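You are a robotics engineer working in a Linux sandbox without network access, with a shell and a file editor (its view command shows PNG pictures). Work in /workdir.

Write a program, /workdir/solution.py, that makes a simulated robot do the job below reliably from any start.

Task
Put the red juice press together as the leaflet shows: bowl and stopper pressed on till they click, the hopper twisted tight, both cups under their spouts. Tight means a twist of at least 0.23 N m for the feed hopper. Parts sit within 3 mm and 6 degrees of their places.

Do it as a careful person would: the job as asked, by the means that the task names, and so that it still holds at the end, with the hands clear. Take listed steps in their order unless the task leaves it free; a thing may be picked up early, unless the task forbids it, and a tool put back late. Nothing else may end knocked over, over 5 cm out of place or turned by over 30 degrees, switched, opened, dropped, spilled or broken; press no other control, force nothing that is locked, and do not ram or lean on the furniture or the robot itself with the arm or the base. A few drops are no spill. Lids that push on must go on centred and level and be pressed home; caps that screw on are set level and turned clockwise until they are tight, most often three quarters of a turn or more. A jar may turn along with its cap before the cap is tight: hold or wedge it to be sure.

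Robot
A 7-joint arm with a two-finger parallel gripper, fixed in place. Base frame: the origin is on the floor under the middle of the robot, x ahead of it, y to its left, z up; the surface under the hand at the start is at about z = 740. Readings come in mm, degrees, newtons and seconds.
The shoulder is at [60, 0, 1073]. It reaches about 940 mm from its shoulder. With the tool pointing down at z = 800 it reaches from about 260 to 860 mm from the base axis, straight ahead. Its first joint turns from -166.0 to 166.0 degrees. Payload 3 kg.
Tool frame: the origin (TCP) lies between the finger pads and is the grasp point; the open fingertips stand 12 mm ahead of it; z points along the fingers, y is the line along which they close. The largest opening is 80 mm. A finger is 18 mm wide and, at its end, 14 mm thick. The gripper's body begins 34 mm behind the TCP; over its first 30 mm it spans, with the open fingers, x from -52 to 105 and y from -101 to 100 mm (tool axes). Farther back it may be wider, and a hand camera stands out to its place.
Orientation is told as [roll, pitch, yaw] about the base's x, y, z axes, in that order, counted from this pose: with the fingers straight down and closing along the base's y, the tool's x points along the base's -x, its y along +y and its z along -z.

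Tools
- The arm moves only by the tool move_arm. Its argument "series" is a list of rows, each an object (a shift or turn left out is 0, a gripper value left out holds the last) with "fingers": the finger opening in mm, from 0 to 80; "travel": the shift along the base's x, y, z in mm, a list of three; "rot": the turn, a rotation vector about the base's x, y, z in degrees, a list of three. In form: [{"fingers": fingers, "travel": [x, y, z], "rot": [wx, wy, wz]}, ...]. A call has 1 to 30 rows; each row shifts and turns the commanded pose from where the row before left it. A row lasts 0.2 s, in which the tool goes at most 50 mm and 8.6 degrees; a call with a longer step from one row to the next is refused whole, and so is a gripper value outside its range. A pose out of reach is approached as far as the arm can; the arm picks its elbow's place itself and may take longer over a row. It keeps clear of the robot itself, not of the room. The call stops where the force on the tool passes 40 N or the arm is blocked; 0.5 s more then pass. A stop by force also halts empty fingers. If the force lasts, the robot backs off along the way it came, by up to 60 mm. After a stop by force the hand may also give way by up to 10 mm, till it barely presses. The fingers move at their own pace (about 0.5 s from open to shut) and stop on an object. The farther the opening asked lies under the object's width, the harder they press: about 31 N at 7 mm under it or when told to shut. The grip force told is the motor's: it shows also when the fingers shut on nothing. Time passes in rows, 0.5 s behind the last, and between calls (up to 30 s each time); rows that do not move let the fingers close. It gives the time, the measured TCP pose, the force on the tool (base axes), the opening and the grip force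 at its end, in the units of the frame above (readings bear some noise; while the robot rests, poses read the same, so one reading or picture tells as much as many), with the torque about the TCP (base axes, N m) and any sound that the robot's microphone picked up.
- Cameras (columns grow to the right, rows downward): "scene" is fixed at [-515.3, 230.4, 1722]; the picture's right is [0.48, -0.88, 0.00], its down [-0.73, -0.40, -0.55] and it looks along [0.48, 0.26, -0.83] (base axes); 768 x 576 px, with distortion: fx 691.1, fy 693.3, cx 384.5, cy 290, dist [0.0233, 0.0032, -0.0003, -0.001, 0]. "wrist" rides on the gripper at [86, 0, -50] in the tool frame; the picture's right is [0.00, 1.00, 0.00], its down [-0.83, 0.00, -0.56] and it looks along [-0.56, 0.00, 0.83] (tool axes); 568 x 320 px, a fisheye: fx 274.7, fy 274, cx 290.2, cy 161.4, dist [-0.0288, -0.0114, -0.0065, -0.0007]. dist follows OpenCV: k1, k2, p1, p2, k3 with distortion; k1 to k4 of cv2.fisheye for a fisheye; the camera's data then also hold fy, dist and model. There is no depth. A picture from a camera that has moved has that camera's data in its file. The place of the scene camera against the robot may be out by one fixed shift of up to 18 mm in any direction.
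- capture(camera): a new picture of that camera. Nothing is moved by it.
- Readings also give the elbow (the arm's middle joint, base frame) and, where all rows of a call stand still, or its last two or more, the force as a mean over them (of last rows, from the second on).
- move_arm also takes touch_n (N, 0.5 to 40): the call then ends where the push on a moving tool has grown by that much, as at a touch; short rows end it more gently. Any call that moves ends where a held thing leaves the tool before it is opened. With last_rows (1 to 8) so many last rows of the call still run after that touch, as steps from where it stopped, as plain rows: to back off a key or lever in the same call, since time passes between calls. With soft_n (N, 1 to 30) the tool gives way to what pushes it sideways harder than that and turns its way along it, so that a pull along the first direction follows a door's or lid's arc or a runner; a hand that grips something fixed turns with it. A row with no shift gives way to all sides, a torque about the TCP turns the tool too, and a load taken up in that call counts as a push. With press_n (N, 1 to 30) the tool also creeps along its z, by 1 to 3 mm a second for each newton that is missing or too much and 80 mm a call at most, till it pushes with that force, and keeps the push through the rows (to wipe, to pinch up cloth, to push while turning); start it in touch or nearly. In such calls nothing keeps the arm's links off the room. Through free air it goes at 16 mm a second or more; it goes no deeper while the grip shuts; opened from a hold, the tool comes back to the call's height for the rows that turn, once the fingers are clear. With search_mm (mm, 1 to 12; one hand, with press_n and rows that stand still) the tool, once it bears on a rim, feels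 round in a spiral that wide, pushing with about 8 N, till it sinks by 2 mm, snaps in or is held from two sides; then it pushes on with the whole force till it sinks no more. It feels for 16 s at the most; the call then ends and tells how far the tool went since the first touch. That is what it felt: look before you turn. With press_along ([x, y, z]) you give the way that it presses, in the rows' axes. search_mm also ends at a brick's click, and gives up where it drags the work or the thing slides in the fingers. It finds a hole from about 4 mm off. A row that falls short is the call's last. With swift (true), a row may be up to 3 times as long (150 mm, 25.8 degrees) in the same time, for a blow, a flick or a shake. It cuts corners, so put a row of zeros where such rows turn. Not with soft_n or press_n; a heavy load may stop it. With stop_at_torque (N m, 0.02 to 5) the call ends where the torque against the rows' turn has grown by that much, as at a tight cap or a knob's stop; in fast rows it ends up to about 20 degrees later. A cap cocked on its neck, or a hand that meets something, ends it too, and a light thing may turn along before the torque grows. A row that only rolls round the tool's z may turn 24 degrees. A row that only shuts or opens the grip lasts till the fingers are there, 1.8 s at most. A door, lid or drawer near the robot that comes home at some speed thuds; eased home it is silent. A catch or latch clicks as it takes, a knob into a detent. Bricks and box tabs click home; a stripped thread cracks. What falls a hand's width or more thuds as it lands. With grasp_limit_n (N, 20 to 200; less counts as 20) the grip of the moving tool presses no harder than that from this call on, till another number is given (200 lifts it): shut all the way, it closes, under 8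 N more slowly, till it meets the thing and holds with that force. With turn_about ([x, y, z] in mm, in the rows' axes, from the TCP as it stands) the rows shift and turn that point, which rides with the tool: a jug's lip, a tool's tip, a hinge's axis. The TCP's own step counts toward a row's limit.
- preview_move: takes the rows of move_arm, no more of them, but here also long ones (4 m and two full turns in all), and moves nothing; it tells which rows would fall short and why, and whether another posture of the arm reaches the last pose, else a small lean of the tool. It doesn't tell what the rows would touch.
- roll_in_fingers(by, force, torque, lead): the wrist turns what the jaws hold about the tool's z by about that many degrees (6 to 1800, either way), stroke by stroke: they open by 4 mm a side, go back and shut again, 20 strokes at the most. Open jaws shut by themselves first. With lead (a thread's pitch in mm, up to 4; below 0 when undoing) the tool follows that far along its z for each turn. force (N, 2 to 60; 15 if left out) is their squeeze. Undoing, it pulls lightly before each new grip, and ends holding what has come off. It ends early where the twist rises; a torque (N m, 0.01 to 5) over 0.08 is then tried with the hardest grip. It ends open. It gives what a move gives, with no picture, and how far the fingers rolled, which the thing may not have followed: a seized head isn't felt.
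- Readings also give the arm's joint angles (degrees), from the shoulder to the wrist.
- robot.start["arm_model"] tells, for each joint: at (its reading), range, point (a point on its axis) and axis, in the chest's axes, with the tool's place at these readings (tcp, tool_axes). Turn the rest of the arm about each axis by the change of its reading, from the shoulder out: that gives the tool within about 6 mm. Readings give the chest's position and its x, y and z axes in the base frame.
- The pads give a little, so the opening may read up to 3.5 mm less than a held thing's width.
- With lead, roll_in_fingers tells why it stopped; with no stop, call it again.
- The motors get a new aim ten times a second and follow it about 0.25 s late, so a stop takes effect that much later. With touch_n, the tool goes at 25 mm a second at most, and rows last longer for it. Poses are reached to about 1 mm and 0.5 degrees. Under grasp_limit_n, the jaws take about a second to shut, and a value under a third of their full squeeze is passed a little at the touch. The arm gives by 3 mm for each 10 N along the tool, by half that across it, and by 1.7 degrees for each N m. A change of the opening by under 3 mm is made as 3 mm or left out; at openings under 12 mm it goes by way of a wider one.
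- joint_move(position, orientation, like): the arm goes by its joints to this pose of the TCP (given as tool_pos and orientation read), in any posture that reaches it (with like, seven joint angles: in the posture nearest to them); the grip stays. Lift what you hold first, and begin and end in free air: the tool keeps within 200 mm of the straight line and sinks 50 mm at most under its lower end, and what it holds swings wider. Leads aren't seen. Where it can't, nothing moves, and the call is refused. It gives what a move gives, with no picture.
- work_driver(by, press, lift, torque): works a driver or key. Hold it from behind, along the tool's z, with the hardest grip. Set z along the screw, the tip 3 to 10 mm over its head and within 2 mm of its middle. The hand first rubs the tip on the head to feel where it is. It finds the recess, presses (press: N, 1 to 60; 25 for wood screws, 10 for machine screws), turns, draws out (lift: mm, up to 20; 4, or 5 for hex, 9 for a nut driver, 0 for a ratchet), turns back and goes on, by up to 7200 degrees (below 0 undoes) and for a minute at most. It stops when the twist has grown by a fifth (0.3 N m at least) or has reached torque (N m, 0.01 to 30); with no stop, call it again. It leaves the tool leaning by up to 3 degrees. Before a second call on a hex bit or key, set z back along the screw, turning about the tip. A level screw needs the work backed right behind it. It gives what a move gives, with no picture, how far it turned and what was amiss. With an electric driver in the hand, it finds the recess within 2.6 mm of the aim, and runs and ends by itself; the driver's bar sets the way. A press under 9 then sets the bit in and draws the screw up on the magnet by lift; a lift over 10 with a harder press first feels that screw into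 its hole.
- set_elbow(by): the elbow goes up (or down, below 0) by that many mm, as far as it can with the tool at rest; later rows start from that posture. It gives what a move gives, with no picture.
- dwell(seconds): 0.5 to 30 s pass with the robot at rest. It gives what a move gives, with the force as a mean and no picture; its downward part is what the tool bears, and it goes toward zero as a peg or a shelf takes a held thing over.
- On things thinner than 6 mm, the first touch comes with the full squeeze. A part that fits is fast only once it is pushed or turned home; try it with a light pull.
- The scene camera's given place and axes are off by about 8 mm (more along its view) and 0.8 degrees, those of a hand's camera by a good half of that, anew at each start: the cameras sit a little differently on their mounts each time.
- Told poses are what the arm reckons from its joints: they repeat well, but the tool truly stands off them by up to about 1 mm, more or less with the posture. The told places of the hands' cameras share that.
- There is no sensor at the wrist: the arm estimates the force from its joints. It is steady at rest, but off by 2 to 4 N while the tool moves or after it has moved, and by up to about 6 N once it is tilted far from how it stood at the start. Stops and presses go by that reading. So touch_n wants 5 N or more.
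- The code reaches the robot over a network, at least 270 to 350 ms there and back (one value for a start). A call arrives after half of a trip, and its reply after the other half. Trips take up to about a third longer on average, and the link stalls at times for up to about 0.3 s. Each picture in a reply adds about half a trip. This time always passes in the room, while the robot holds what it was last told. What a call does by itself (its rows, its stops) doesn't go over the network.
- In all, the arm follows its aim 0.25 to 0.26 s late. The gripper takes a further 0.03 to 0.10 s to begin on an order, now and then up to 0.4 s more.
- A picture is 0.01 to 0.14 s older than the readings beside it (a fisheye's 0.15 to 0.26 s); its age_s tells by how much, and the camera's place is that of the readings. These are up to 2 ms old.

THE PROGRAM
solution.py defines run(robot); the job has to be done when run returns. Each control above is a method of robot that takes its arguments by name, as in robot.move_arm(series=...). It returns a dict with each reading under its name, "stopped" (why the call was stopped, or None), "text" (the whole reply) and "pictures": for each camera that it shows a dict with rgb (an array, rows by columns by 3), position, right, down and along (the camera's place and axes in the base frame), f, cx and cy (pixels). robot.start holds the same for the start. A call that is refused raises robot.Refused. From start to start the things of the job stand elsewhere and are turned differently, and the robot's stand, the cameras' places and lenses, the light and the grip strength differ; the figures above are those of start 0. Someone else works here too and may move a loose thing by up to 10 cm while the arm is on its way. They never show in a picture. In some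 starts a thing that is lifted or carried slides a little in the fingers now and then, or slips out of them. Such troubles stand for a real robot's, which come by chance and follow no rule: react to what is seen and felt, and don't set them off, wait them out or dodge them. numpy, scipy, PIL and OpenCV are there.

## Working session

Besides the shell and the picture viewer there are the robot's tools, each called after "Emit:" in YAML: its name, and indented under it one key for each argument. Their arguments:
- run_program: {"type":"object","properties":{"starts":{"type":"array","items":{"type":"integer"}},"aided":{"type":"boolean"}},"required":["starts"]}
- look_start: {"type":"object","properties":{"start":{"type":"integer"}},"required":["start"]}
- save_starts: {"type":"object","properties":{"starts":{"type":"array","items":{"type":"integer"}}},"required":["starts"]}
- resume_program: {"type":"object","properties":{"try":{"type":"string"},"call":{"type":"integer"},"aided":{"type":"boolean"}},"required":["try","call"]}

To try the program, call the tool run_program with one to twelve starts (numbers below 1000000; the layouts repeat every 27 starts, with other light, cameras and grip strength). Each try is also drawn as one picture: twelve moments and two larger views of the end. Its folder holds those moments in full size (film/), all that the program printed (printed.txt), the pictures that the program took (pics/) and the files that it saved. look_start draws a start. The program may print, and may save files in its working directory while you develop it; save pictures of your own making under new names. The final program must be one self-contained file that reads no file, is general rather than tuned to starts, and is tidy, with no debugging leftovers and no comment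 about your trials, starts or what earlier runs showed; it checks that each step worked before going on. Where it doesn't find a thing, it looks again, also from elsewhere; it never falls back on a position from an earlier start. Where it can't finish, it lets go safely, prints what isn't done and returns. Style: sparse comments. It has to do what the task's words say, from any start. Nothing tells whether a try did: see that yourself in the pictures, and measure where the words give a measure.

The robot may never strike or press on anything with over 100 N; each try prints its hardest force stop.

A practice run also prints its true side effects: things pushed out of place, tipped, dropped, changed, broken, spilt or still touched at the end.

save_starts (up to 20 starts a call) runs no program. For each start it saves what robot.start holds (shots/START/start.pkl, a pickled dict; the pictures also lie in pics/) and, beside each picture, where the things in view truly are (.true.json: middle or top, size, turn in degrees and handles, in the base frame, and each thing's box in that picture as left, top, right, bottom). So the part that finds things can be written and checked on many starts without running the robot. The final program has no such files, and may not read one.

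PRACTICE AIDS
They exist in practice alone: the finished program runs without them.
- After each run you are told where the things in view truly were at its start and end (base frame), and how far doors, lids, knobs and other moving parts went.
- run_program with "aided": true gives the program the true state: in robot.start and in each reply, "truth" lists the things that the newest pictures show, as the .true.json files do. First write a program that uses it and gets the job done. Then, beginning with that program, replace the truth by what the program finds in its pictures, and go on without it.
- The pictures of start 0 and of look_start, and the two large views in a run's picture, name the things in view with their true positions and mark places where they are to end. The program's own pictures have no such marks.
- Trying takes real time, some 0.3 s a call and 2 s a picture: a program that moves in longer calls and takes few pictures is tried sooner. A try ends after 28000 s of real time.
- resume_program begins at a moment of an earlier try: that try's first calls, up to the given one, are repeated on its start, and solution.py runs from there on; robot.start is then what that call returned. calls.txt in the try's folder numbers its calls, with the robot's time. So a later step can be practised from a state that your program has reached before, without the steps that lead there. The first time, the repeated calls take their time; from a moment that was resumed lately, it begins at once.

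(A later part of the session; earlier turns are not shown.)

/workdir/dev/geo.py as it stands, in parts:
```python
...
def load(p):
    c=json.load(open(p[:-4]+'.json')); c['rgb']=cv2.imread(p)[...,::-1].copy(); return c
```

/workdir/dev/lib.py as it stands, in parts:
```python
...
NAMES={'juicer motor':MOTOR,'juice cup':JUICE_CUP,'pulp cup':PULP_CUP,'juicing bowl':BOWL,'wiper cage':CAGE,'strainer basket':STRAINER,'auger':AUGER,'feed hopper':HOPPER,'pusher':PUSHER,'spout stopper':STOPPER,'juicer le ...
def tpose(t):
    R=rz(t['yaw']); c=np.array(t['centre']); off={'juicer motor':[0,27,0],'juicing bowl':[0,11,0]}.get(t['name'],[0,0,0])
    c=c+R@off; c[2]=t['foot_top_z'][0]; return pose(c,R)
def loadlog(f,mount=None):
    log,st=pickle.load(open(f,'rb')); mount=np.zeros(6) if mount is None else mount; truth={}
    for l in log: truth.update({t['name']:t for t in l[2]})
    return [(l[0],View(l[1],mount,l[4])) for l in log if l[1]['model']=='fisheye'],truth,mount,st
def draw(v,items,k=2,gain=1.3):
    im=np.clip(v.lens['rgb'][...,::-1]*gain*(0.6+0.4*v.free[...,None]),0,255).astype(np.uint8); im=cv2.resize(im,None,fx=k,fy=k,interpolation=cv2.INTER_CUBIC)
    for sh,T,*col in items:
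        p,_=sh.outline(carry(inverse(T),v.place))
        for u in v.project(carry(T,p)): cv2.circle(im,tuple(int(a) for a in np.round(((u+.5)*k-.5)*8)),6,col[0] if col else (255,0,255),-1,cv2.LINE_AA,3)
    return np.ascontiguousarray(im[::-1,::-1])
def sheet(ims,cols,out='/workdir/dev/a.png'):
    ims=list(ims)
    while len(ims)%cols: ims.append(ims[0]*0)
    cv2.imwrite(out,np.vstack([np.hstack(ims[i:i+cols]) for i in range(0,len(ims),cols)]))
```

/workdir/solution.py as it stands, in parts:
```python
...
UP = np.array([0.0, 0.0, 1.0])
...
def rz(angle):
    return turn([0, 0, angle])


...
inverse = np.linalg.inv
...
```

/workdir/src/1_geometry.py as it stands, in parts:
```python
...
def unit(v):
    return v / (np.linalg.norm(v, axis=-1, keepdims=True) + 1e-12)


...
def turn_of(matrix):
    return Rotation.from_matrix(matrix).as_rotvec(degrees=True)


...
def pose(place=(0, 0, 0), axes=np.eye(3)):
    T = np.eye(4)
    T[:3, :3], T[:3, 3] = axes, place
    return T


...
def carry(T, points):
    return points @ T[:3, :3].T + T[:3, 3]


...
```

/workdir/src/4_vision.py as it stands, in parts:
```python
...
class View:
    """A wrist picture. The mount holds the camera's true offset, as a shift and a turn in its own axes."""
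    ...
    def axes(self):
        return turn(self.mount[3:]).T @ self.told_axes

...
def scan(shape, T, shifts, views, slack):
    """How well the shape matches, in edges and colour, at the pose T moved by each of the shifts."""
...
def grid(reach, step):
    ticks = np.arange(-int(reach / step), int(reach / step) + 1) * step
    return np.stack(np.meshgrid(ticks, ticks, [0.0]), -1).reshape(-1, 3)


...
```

View /workdir/dev/a.png

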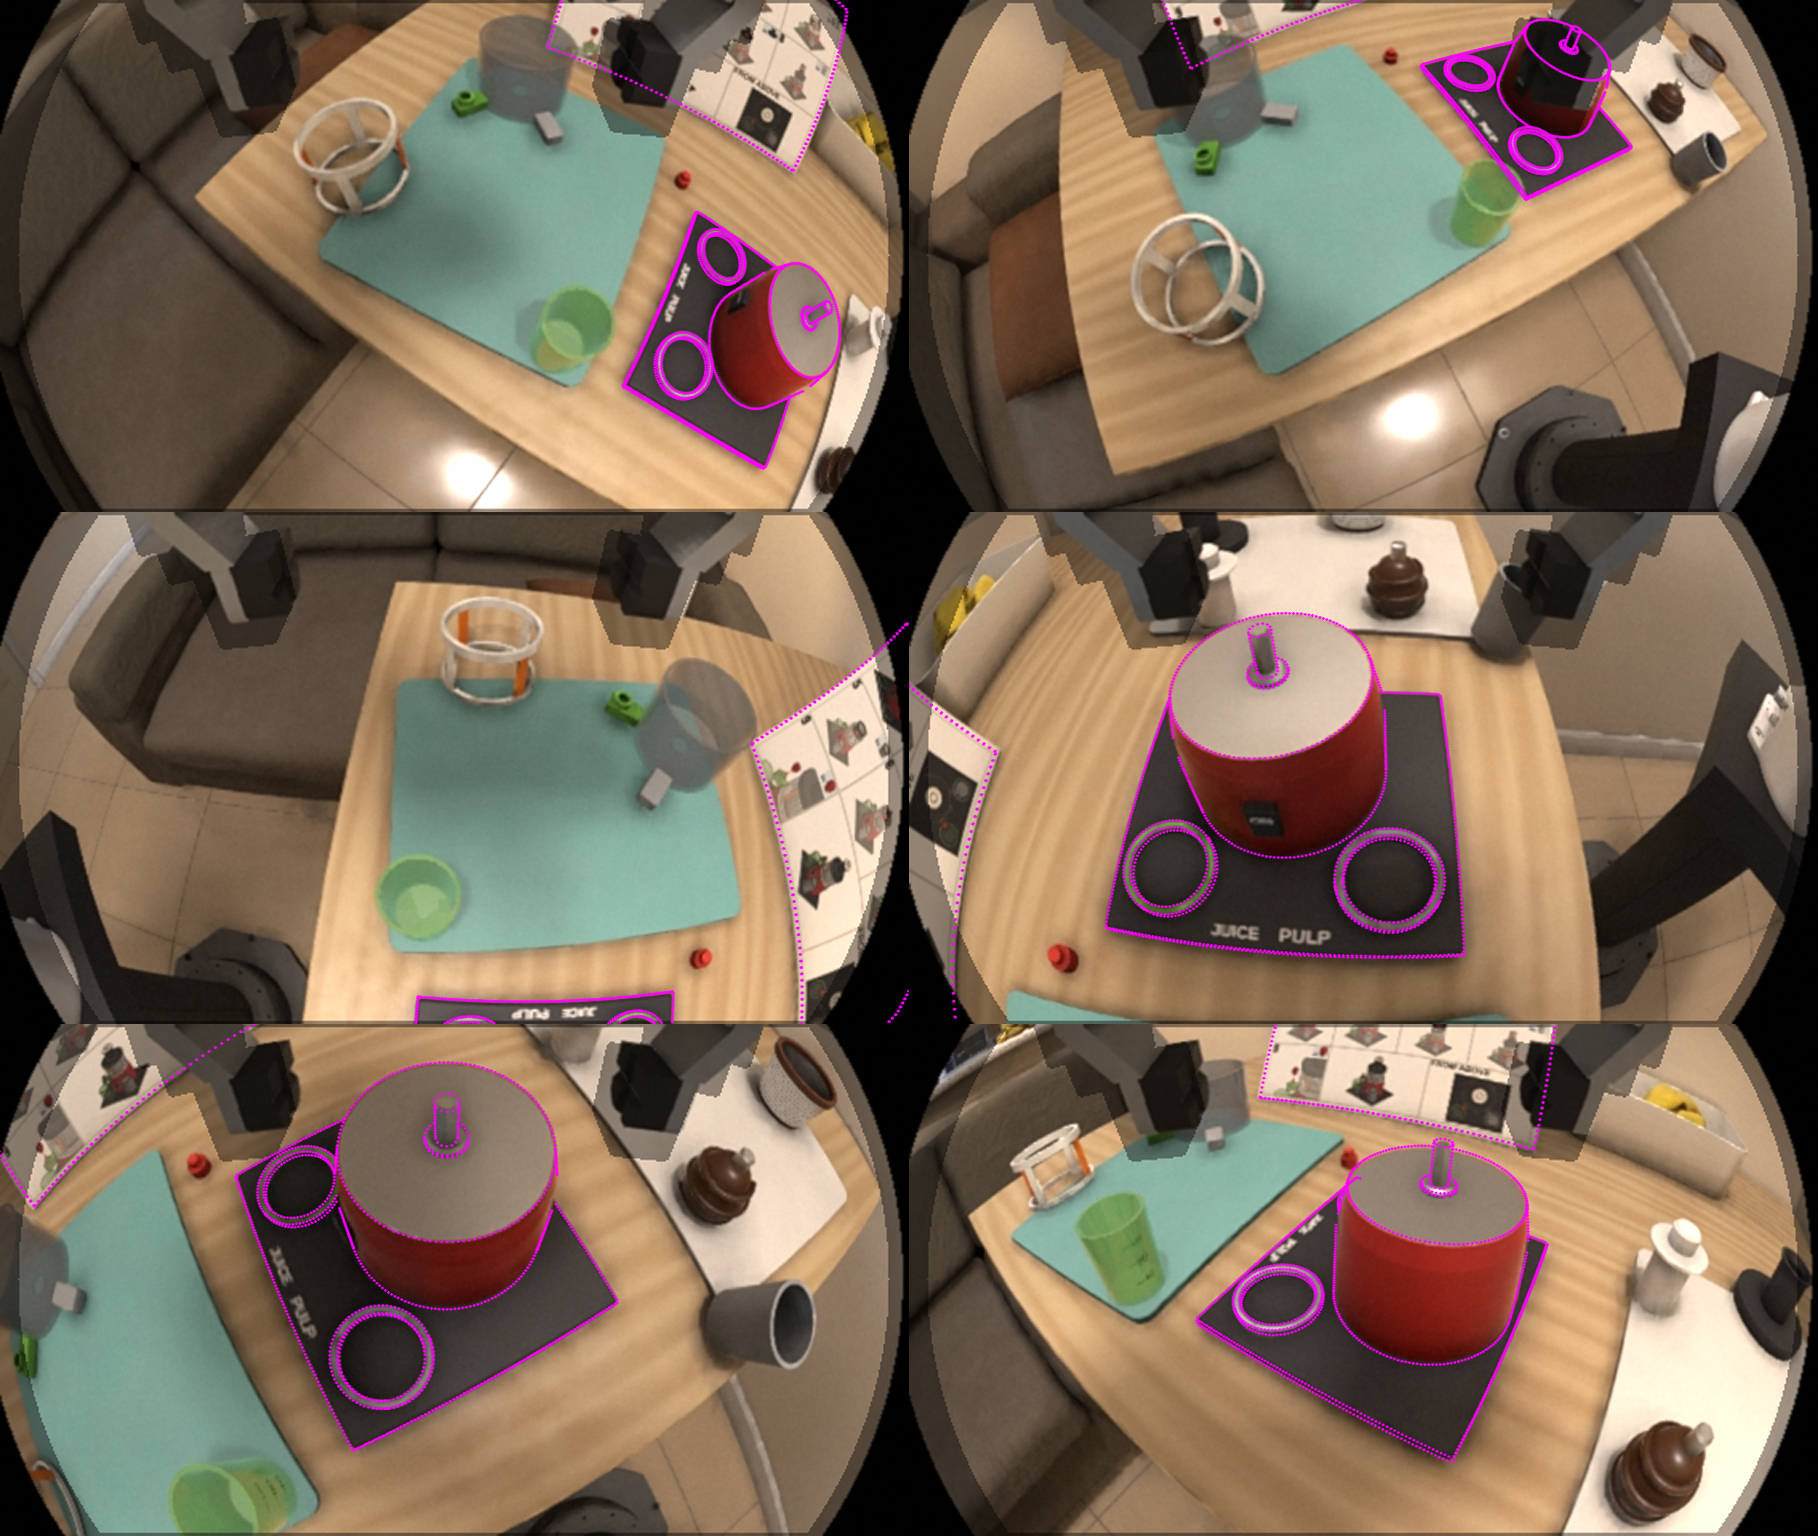

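```bash
cd /workdir; cat > dev/t2.py <<'E'
exec(open('/workdir/dev/lib.py').read())
M=pickle.load(open('dev/mounts.pkl','rb')); ims=[]
for f in sorted(glob.glob('runs/01[56]*/log.pkl')):
    log,st=pickle.load(open(f,'rb')); P=[];Q=[]
    for l in log:
        if l[1]['model']=='fisheye':
            v=View(l[1],M[f][0]); Ti=inverse(l[3])
            P.append(np.r_[carry(Ti,v.told_place),turn_of((v.told_axes@l[3][:3,:3])@CAMERA_AXES.T)]); Q.append(np.r_[carry(Ti,v.place),turn_of((v.axes@l[3][:3,:3])@CAMERA_AXES.T)])
    print(f[5:16],np.mean(P,0),np.std(P,0).max().round(2),'true',np.mean(Q,0),v.lens['f'],v.lens['cx'],v.lens['cy'])
    ims.append(draw(View(log[3][1],M[f][0]),[],k=1.5,gain=1.6)[:150])
sheet(ims,2)
E
python3 dev/t2.py
```

```text
015_start27 [ 86.13   0.14 -49.43   0.25   0.03  -0.02] 0.69 true [ 83.35  -3.11 -52.49  -0.33   0.22   0.01] 274.7 290.2 161.4
015_start29 [ 86.27   0.27 -49.31   0.19  -0.    -0.01] 0.59 true [ 91.38  -1.4  -46.32  -0.31   0.46  -0.14] 274.7 290.2 161.4
016_start28 [ 86.32  -0.09 -48.95   0.22   0.01  -0.13] 0.78 true [ 81.32   1.34 -43.73  -0.25  -0.34  -0.17] 274.7 290.2 161.4
016_start30 [ 86.1    0.33 -49.42   0.24   0.06  -0.06] 0.55 true [ 87.8   -1.86 -52.05  -0.36  -0.15  -0.32] 274.7 290.2 161.4
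016_start31 [ 86.     0.06 -49.54   0.23   0.03  -0.04] 0.59 true [ 81.52   2.68 -47.53   0.22  -0.04   0.01] 274.7 290.2 161.4
016_start32 [ 86.22   0.03 -49.52   0.22   0.02   0.05] 0.56 true [ 81.22  -2.26 -50.93  -0.08  -0.34  -0.25] 274.7 290.2 161.4
016_start33 [ 86.15  -0.11 -49.04   0.24   0.05  -0.03] 0.85 true [ 87.69  -0.35 -51.2   -0.12   0.24   0.44] 274.7 290.2 161.4
016_start34 [ 86.18   0.27 -49.27   0.23   0.01  -0.02] 0.59 true [ 79.56   1.28 -45.98   0.07   0.13  -0.34] 274.7 290.2 161.4
016_start35 [ 86.22   0.11 -49.29   0.16  -0.03  -0.01] 0.66 true [ 89.22   3.01 -52.37   0.3   -0.02   0.26] 274.7 290.2 161.4
016_start37 [ 85.54   0.19 -48.47   0.23   0.03  -0.03] 0.53 true [ 89.62  -1.05 -59.87   0.14  -0.29  -0.26] 274.7 290.2 161.4
016_start38 [ 85.87   0.16 -49.43   0.21   0.09  -0.11] 0.49 true [ 84.77  -0.53 -52.44   0.65  -0.    -0.11] 274.7 290.2 161.4
016_start42 [ 86.16   0.21 -49.09   0.22   0.03  -0.03] 0.58 true [ 86.72  -2.33 -53.76  -0.     0.21  -0.51] 274.7 290.2 161.4
016_start43 [ 86.2    0.32 -48.89   0.19   0.02   0.01] 0.54 true [ 89.41  -2.93 -48.87  -0.12  -0.08  -0.24] 274.7 290.2 161.4
016_start44 [ 85.73   0.15 -49.22   0.2    0.    -0.01] 0.64 true [ 87.69   4.28 -45.46   0.33  -0.05  -0.67] 274.7 290.2 161.4
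```

View /workdir/dev/a.png

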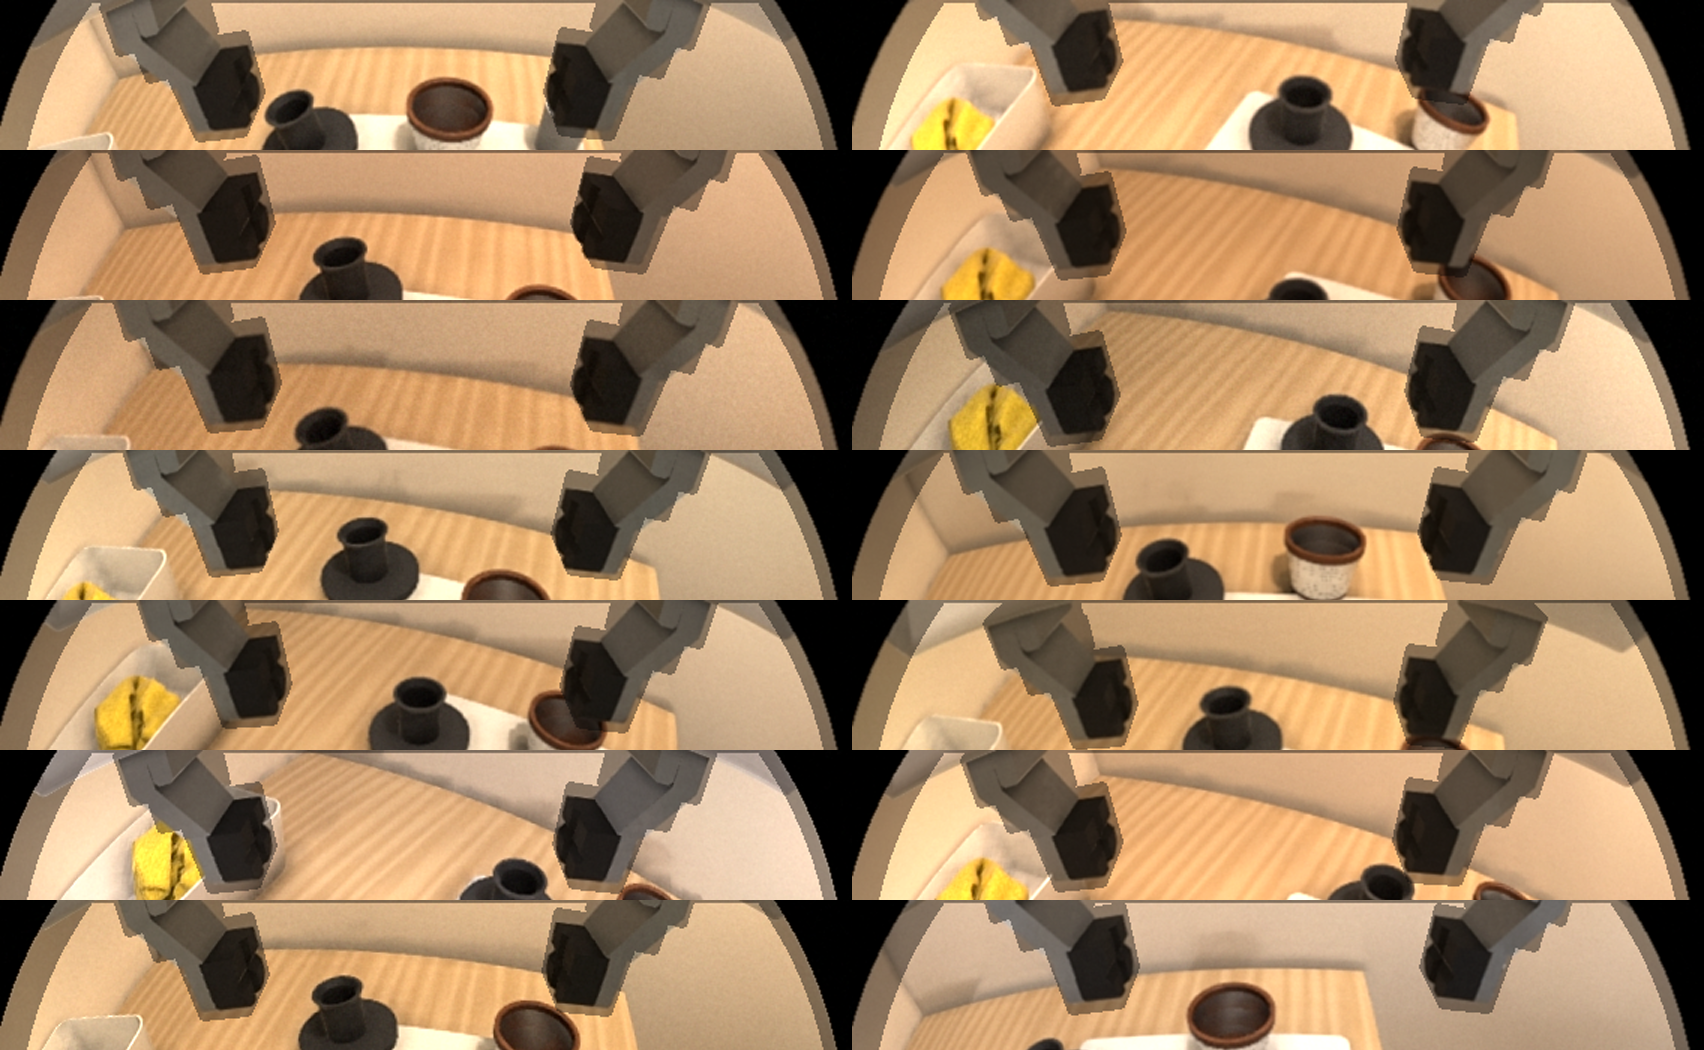

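```bash
cd /workdir; cat > dev/t3.py <<'E'
exec(open('/workdir/dev/lib.py').read())
M=pickle.load(open('dev/mounts.pkl','rb'))
for f in sorted(glob.glob('runs/01[56]*/log.pkl')):
    V,truth,mount,st=loadlog(f,M[f][0]); av=[v for t,v in V]; Tm=M[f][1]; t0=time.time()
    rad=unit((Tm[:3,3]-[60,0,0])*[1,1,0]); tang=np.cross(UP,rad)
    tiles=[Tm[:3,3]+rad*a+tang*b+[0,0,6] for a in np.arange(-360,250,120) for b in np.arange(-540,550,120)]
    G=grid(60,5); o=[]
    for n,sh in NAMES.items():
        if sh in(MOTOR,LEAFLET): continue
        Tt=tpose(truth[n]); S=[];P=[]
        for c in tiles:
            S.append(np.max([scan(sh,pose(c,rz(y)),G,av,2) for y in (np.arange(0,360,20) if sh is BOWL else [0])],0)); P.append(c+G)
        S=np.concatenate(S);P=np.vstack(P); d=np.linalg.norm((P-Tt[:3,3])[:,:2],axis=1)
        o.append(f"{n[:3]}{n[-1]} {S[d<20].max():.2f}/{S[d>35].max():.2f}"+(f"t{truth[n]['tilt']}" if truth[n]['tilt']>1 else ''))
    print(f[14:16],' '.join(o),round(time.time()-t0))
E
python3 dev/t3.py
```

```text
27 juip 0.30/0.08 pulp 0.35/0.14 juil 0.17/0.09 wipe 0.26/0.16 strt 0.35/0.08 augr 0.32/0.12 feer 0.35/0.12t8 pusr 0.33/0.14 spor 0.33/0.07 61
29 juip 0.34/0.07 pulp 0.34/0.12 juil 0.18/0.07 wipe 0.18/0.13t8 strt 0.26/0.09t9 augr 0.18/0.10 feer 0.38/0.08 pusr 0.32/0.15 spor 0.38/0.10 66
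28 juip 0.31/0.08 pulp 0.30/0.13 juil 0.10/0.09 wipe 0.30/0.14 strt 0.31/0.08 augr 0.28/0.11 feer 0.28/0.10t7 pusr 0.37/0.13 spor 0.11/0.10 64
30 juip 0.34/0.07 pulp 0.19/0.09t20 juil 0.30/0.08 wipe 0.21/0.12 strt 0.31/0.09 augr 0.20/0.12 feer 0.25/0.06 pusr 0.31/0.11 spor 0.30/0.08 65Traceback (most recent call last):
  File "/workdir/dev/t3.py", line 14, in <module>
    o.append(f"{n[:3]}{n[-1]} {S[d<20].max():.2f}/{S[d>35].max():.2f}"+(f"t{truth[n]['tilt']}" if truth[n]['tilt']>1 else ''))
                               ~~~~~~~~~~~^^
    return umr_maximum(a, axis, None, out, keepdims, initial, where)
ValueError: zero-size array to reduction operation maximum which has no identity
```

```bash
cd /workdir; ls; ls src dev runs; wc -l src/*.py dev/*.py; cat src/1_geometry.py src/2_shapes.py
```

```text
dev
pics
runs
shots
solution.py
src
start0
dev:
__pycache__
a.png
b.png
ba.py
cal0.npy
collect1.py
colours.py
d_auger.png
d_bowl.png
d_cage.png
d_hopper.png
d_juice.png
d_motor.png
d_pulp.png
d_pusher.png
d_stopper.png
d_strainer.png
dims.py
geo.py
lib.py
logsheet.py
meas.py
mounts.pkl
mv.py
shapes0.py
sheet.py
sheet0.png
sheet1.png
sheet2.png
survey.py
survey2.py
t1.py
t2.py
t3.py
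vis.py

runs:
002_start1
004_start0
005_start0
006_start0
007_start0
008_start0
009_start0
010_start13
011_start26
012_start26
013_start26
014_start7
015_start27
015_start29
016_start28
016_start30
016_start31
016_start32
016_start33
016_start34
016_start35
016_start37
016_start38
016_start42
016_start43
016_start44

src:
1_geometry.py
2_shapes.py
3_models.py
4_vision.py
5_arm.py
   85 src/1_geometry.py
  109 src/2_shapes.py
   33 src/3_models.py
  168 src/4_vision.py
  141 src/5_arm.py
   39 dev/ba.py
   32 dev/collect1.py
   28 dev/colours.py
   59 dev/dims.py
   27 dev/geo.py
   22 dev/lib.py
    5 dev/logsheet.py
   23 dev/meas.py
   92 dev/mv.py
   20 dev/shapes0.py
   14 dev/sheet.py
   10 dev/survey.py
   12 dev/survey2.py
   18 dev/t1.py
   11 dev/t2.py
   15 dev/t3.py
  106 dev/vis.py
 1069 total
"""Assembles the slow juice press in the leaflet's order. Units: mm, degrees, newtons."""
import cv2
import numpy as np
from scipy.spatial.transform import Rotation

TABLE, BOARD = 740.0, 748.0
UP = np.array([0.0, 0.0, 1.0])
FINGERS_DOWN = np.diag([-1.0, 1.0, -1.0])

# The hand in tool axes, as boxes from corner to corner; a finger is measured from its pad.
CAMERA_PLACE = np.array([86.0, 0.0, -50.0])
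CAMERA_AXES = np.array([[0, 1, 0], [-0.829, 0, -0.559], [-0.559, 0, 0.829]])
FINGER = np.array([((-9, 0, -8), (9, 14, 12)), ((-10, 9, -20), (10, 20, -10)), ((-10.5, 10, -34), (10.5, 25, -20))], float)
PALM = np.array([((-21, -102, -45), (21, 102, -34)), ((-30, -104, -105), (30, 104, -45)), ((-52, -17, -82), (-30, 17, -45)),
                 ((72, -15, -85), (108, 15, -48)), ((30, -8, -110), (72, 8, -72)), ((-45, -88, -150), (45, 45, -105))], float)


class Trouble(Exception):
    """A step did not work and has to be begun anew."""


# ---------------------------------------------------------------- geometry

def unit(v):
    return v / (np.linalg.norm(v, axis=-1, keepdims=True) + 1e-12)


def wrap(angle, middle=0.0):
    return (angle - middle + 180) % 360 - 180 + middle


def turn(vector):
    return Rotation.from_rotvec(np.array(vector, float), degrees=True).as_matrix()


def turn_of(matrix):
    return Rotation.from_matrix(matrix).as_rotvec(degrees=True)


def rz(angle):
    return turn([0, 0, angle])


def polar(radius, angle, z=0.0):
    return np.array([radius * np.cos(np.radians(angle)), radius * np.sin(np.radians(angle)), z])


def heading(v):
    return np.degrees(np.arctan2(v[..., 1], v[..., 0]))


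def between(a, b):
    return np.degrees(np.arccos(np.clip((unit(a) * unit(b)).sum(-1), -1, 1)))


def swing(a, b):
    """The shortest turn that takes direction a to direction b."""
    return unit(np.cross(a, b)) * np.asarray(between(a, b))[..., None]


def pose(place=(0, 0, 0), axes=np.eye(3)):
    T = np.eye(4)
    T[:3, :3], T[:3, 3] = axes, place
    return T


def shifted(T, by):
    return pose(T[:3, 3] + by, T[:3, :3])


def carry(T, points):
    return points @ T[:3, :3].T + T[:3, 3]


def tool_axes(yaw, lean=0.0):
    """Fingers down, tipped by lean towards the heading yaw; the camera trails behind."""
    return rz(yaw) @ turn([0, -lean, 0]) @ FINGERS_DOWN


def yaw_and_swing(axes):
    tip = swing(-UP, axes[..., 2])
    return heading(-np.einsum('...ji,...j->...i', turn(tip), axes[..., 0])), tip


inverse = np.linalg.inv


# ---------------------------------------------------------------- shapes

class Shape:
    """A body of lathes (outline in r and z, axis place) and boxes (middle, half size, turn)."""

    def __init__(self, lathes=(), boxes=(), paint=(), clear=False, step=2.5):
        self.lathes = [(np.array(outline, float), np.array([*at, 0.0])) for outline, at in lathes]
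        self.boxes = [(np.array(middle, float), np.array(half, float), turn(by)) for middle, half, by in boxes]
        self.clear, self.step, self.fields, self.cones, self.known = clear, step, [], [], {}
        edges, skin = [], []
        for outline, at in self.lathes:
            inside = np.zeros((760, 400), np.uint8)
            cv2.fillPoly(inside, [np.int32((np.where(outline[:, :1] > 0, outline, outline - [5, 0]) + [0, 30]) * 32)], 1, shift=3)
            self.fields.append((cv2.distanceTransform(1 - inside, cv2.DIST_L2, 5) - cv2.distanceTransform(inside, cv2.DIST_L2, 5)) / 4)
            for before, here, after in zip(np.roll(outline, 1, 0), outline, np.roll(outline, -1, 0)):
                if here[0] > 0 and between(here - before, after - here) > 28:
                    points = circle(*here, step)
                    edges.append(np.c_[at + points, unit(np.cross(UP, points))])
                if after[1] > here[1] + 1 and min(here[0], after[0]) > 0:
                    self.cones.append((*here, *after, at))
                skin += [at + circle(r, z, 7) for r, z in np.linspace(here, after, 2 + int(np.hypot(*(after - here)) / 9))[1:]]
        for middle, half, R in self.boxes:
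            for axis in range(3):
                for signs in ((1, 1), (1, -1), (-1, 1), (-1, -1)):
                    along = np.arange(1.5 - half[axis], half[axis] - 1, step)
                    points = np.roll(np.c_[along, np.tile(signs * np.roll(half, -axis)[1:], (len(along), 1))], axis, 1)
                    edges.append(np.c_[middle + points @ R.T, np.tile(R[:, axis], (len(along), 1))])
            skin.append(middle + box_skin(-half, half, max(8, step)) @ R.T)
        self.edges, self.skin = np.vstack(edges), np.vstack(skin)
        self.spots = np.vstack([np.c_[points, np.tile(colour, (len(points), 1))] for colour, points in paint])
        self.middle = np.array([0, 0, (self.skin[:, 2].min() + self.skin[:, 2].max()) / 2])
        self.size = np.linalg.norm(self.skin - self.middle, axis=1).max()

    def distance(self, points, opaque=False):
        """Signed distance to the surface."""
        nearest = np.full(points.shape[:-1], 1e3)
        for (_, at), field in list(zip(self.lathes, self.fields))[int(opaque and self.clear):]:
            r, z = np.hypot(points[..., 0] - at[0], points[..., 1] - at[1]) * 4, (points[..., 2] + 30) * 4
            column, row = np.minimum(r, 399), np.clip(z, 0, 759)
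            value = field[(row + 0.5).astype(int), (column + 0.5).astype(int)] + np.hypot(r - column, z - row) / 5
            nearest = np.minimum(nearest, value)
        for middle, half, R in self.boxes:
            out = np.abs((points - middle) @ R) - half
            nearest = np.minimum(nearest, np.linalg.norm(np.maximum(out, 0), axis=-1) + np.minimum(out.max(-1), 0))
        return nearest

    def hides(self, points, eye):
        steps = np.r_[0.8:12:1.2, 12:min(2 * self.size, 140):2.5]
        return (self.distance(points[:, None] + unit(eye - points)[:, None] * steps[:, None], True) < -0.45).any(1)

    def outline(self, eye, every=1):
        """Points and tangents of the edges and silhouettes that are seen from eye."""
        edges = [self.edges]
        for r0, z0, r1, z1, at in self.cones:
            e = eye - at
            cosine = (r0 + (r1 - r0) * (e[2] - z0) / (z1 - z0)) / (np.hypot(e[0], e[1]) + 1e-9)
            if abs(cosine) < 1:
                count = int(np.hypot(r1 - r0, z1 - z0) / self.step) + 1
                for angle in heading(e) + np.degrees(np.arccos(cosine)) * np.array([-1, 1]):
                    low, high = polar(r0, angle, z0), polar(r1, angle, z1)
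                    points = at + low + (np.arange(count)[:, None] + 0.5) / count * (high - low)
                    edges.append(np.c_[points, np.tile(unit(high - low), (count, 1))])
        edges = np.vstack(edges)[::every]
        edges = edges[~self.hides(edges[:, :3], eye)]
        return edges[:, :3], edges[:, 3:]

    def template(self, eye):
        """A thinned outline and the coloured spots in sight, kept for like viewpoints."""
        is_round = not self.boxes
        side = heading(eye) if is_round else 0.0
        key = (round(between(eye - self.middle, UP) / 6), round(np.log(np.linalg.norm(eye - self.middle)) * 4),
               0 if is_round else round(heading(eye) / 10))
            seen_from = eye @ rz(side)
            spots = self.spots[~self.hides(self.spots[:, :3], seen_from)]
            self.known[key] = *self.outline(seen_from, max(2, len(self.edges) // 260)), spots[:, :3], spots[:, 3:]
        points, tangents, spots, colours = self.known[key]
        R = rz(side).T
        return points @ R, tangents @ R, spots @ R, colours


def circle(radius, z, step):
    angles = np.linspace(0, 2 * np.pi, int(max(12, 2 * np.pi * radius / step)), endpoint=False)
    return np.c_[radius * np.cos(angles), radius * np.sin(angles), z + 0 * angles]


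def box_skin(low, high, step):
    ticks = [np.linspace(a, b, 2 + int((b - a) / step)) for a, b in zip(low, high)]
    points = np.stack(np.meshgrid(*ticks), -1).reshape(-1, 3)
    return points[((points == low) | (points == high)).any(1)]


def lathe(*outline, at=(0, 0)):
    return outline, at


def ring(inner, outer, low, high, at=(0, 0)):
    return lathe((outer, low), (outer, high), (inner, high), (inner, low), at=at)


def bands(*rings, at=(0, 0)):
    return np.vstack([circle(r, z, max(r / 2, 1)) for r, z in rings]) + [*at, 0]


def spoke(radius, angle, z, half):
    return polar(radius, angle, z), half, (0, 0, angle)
```

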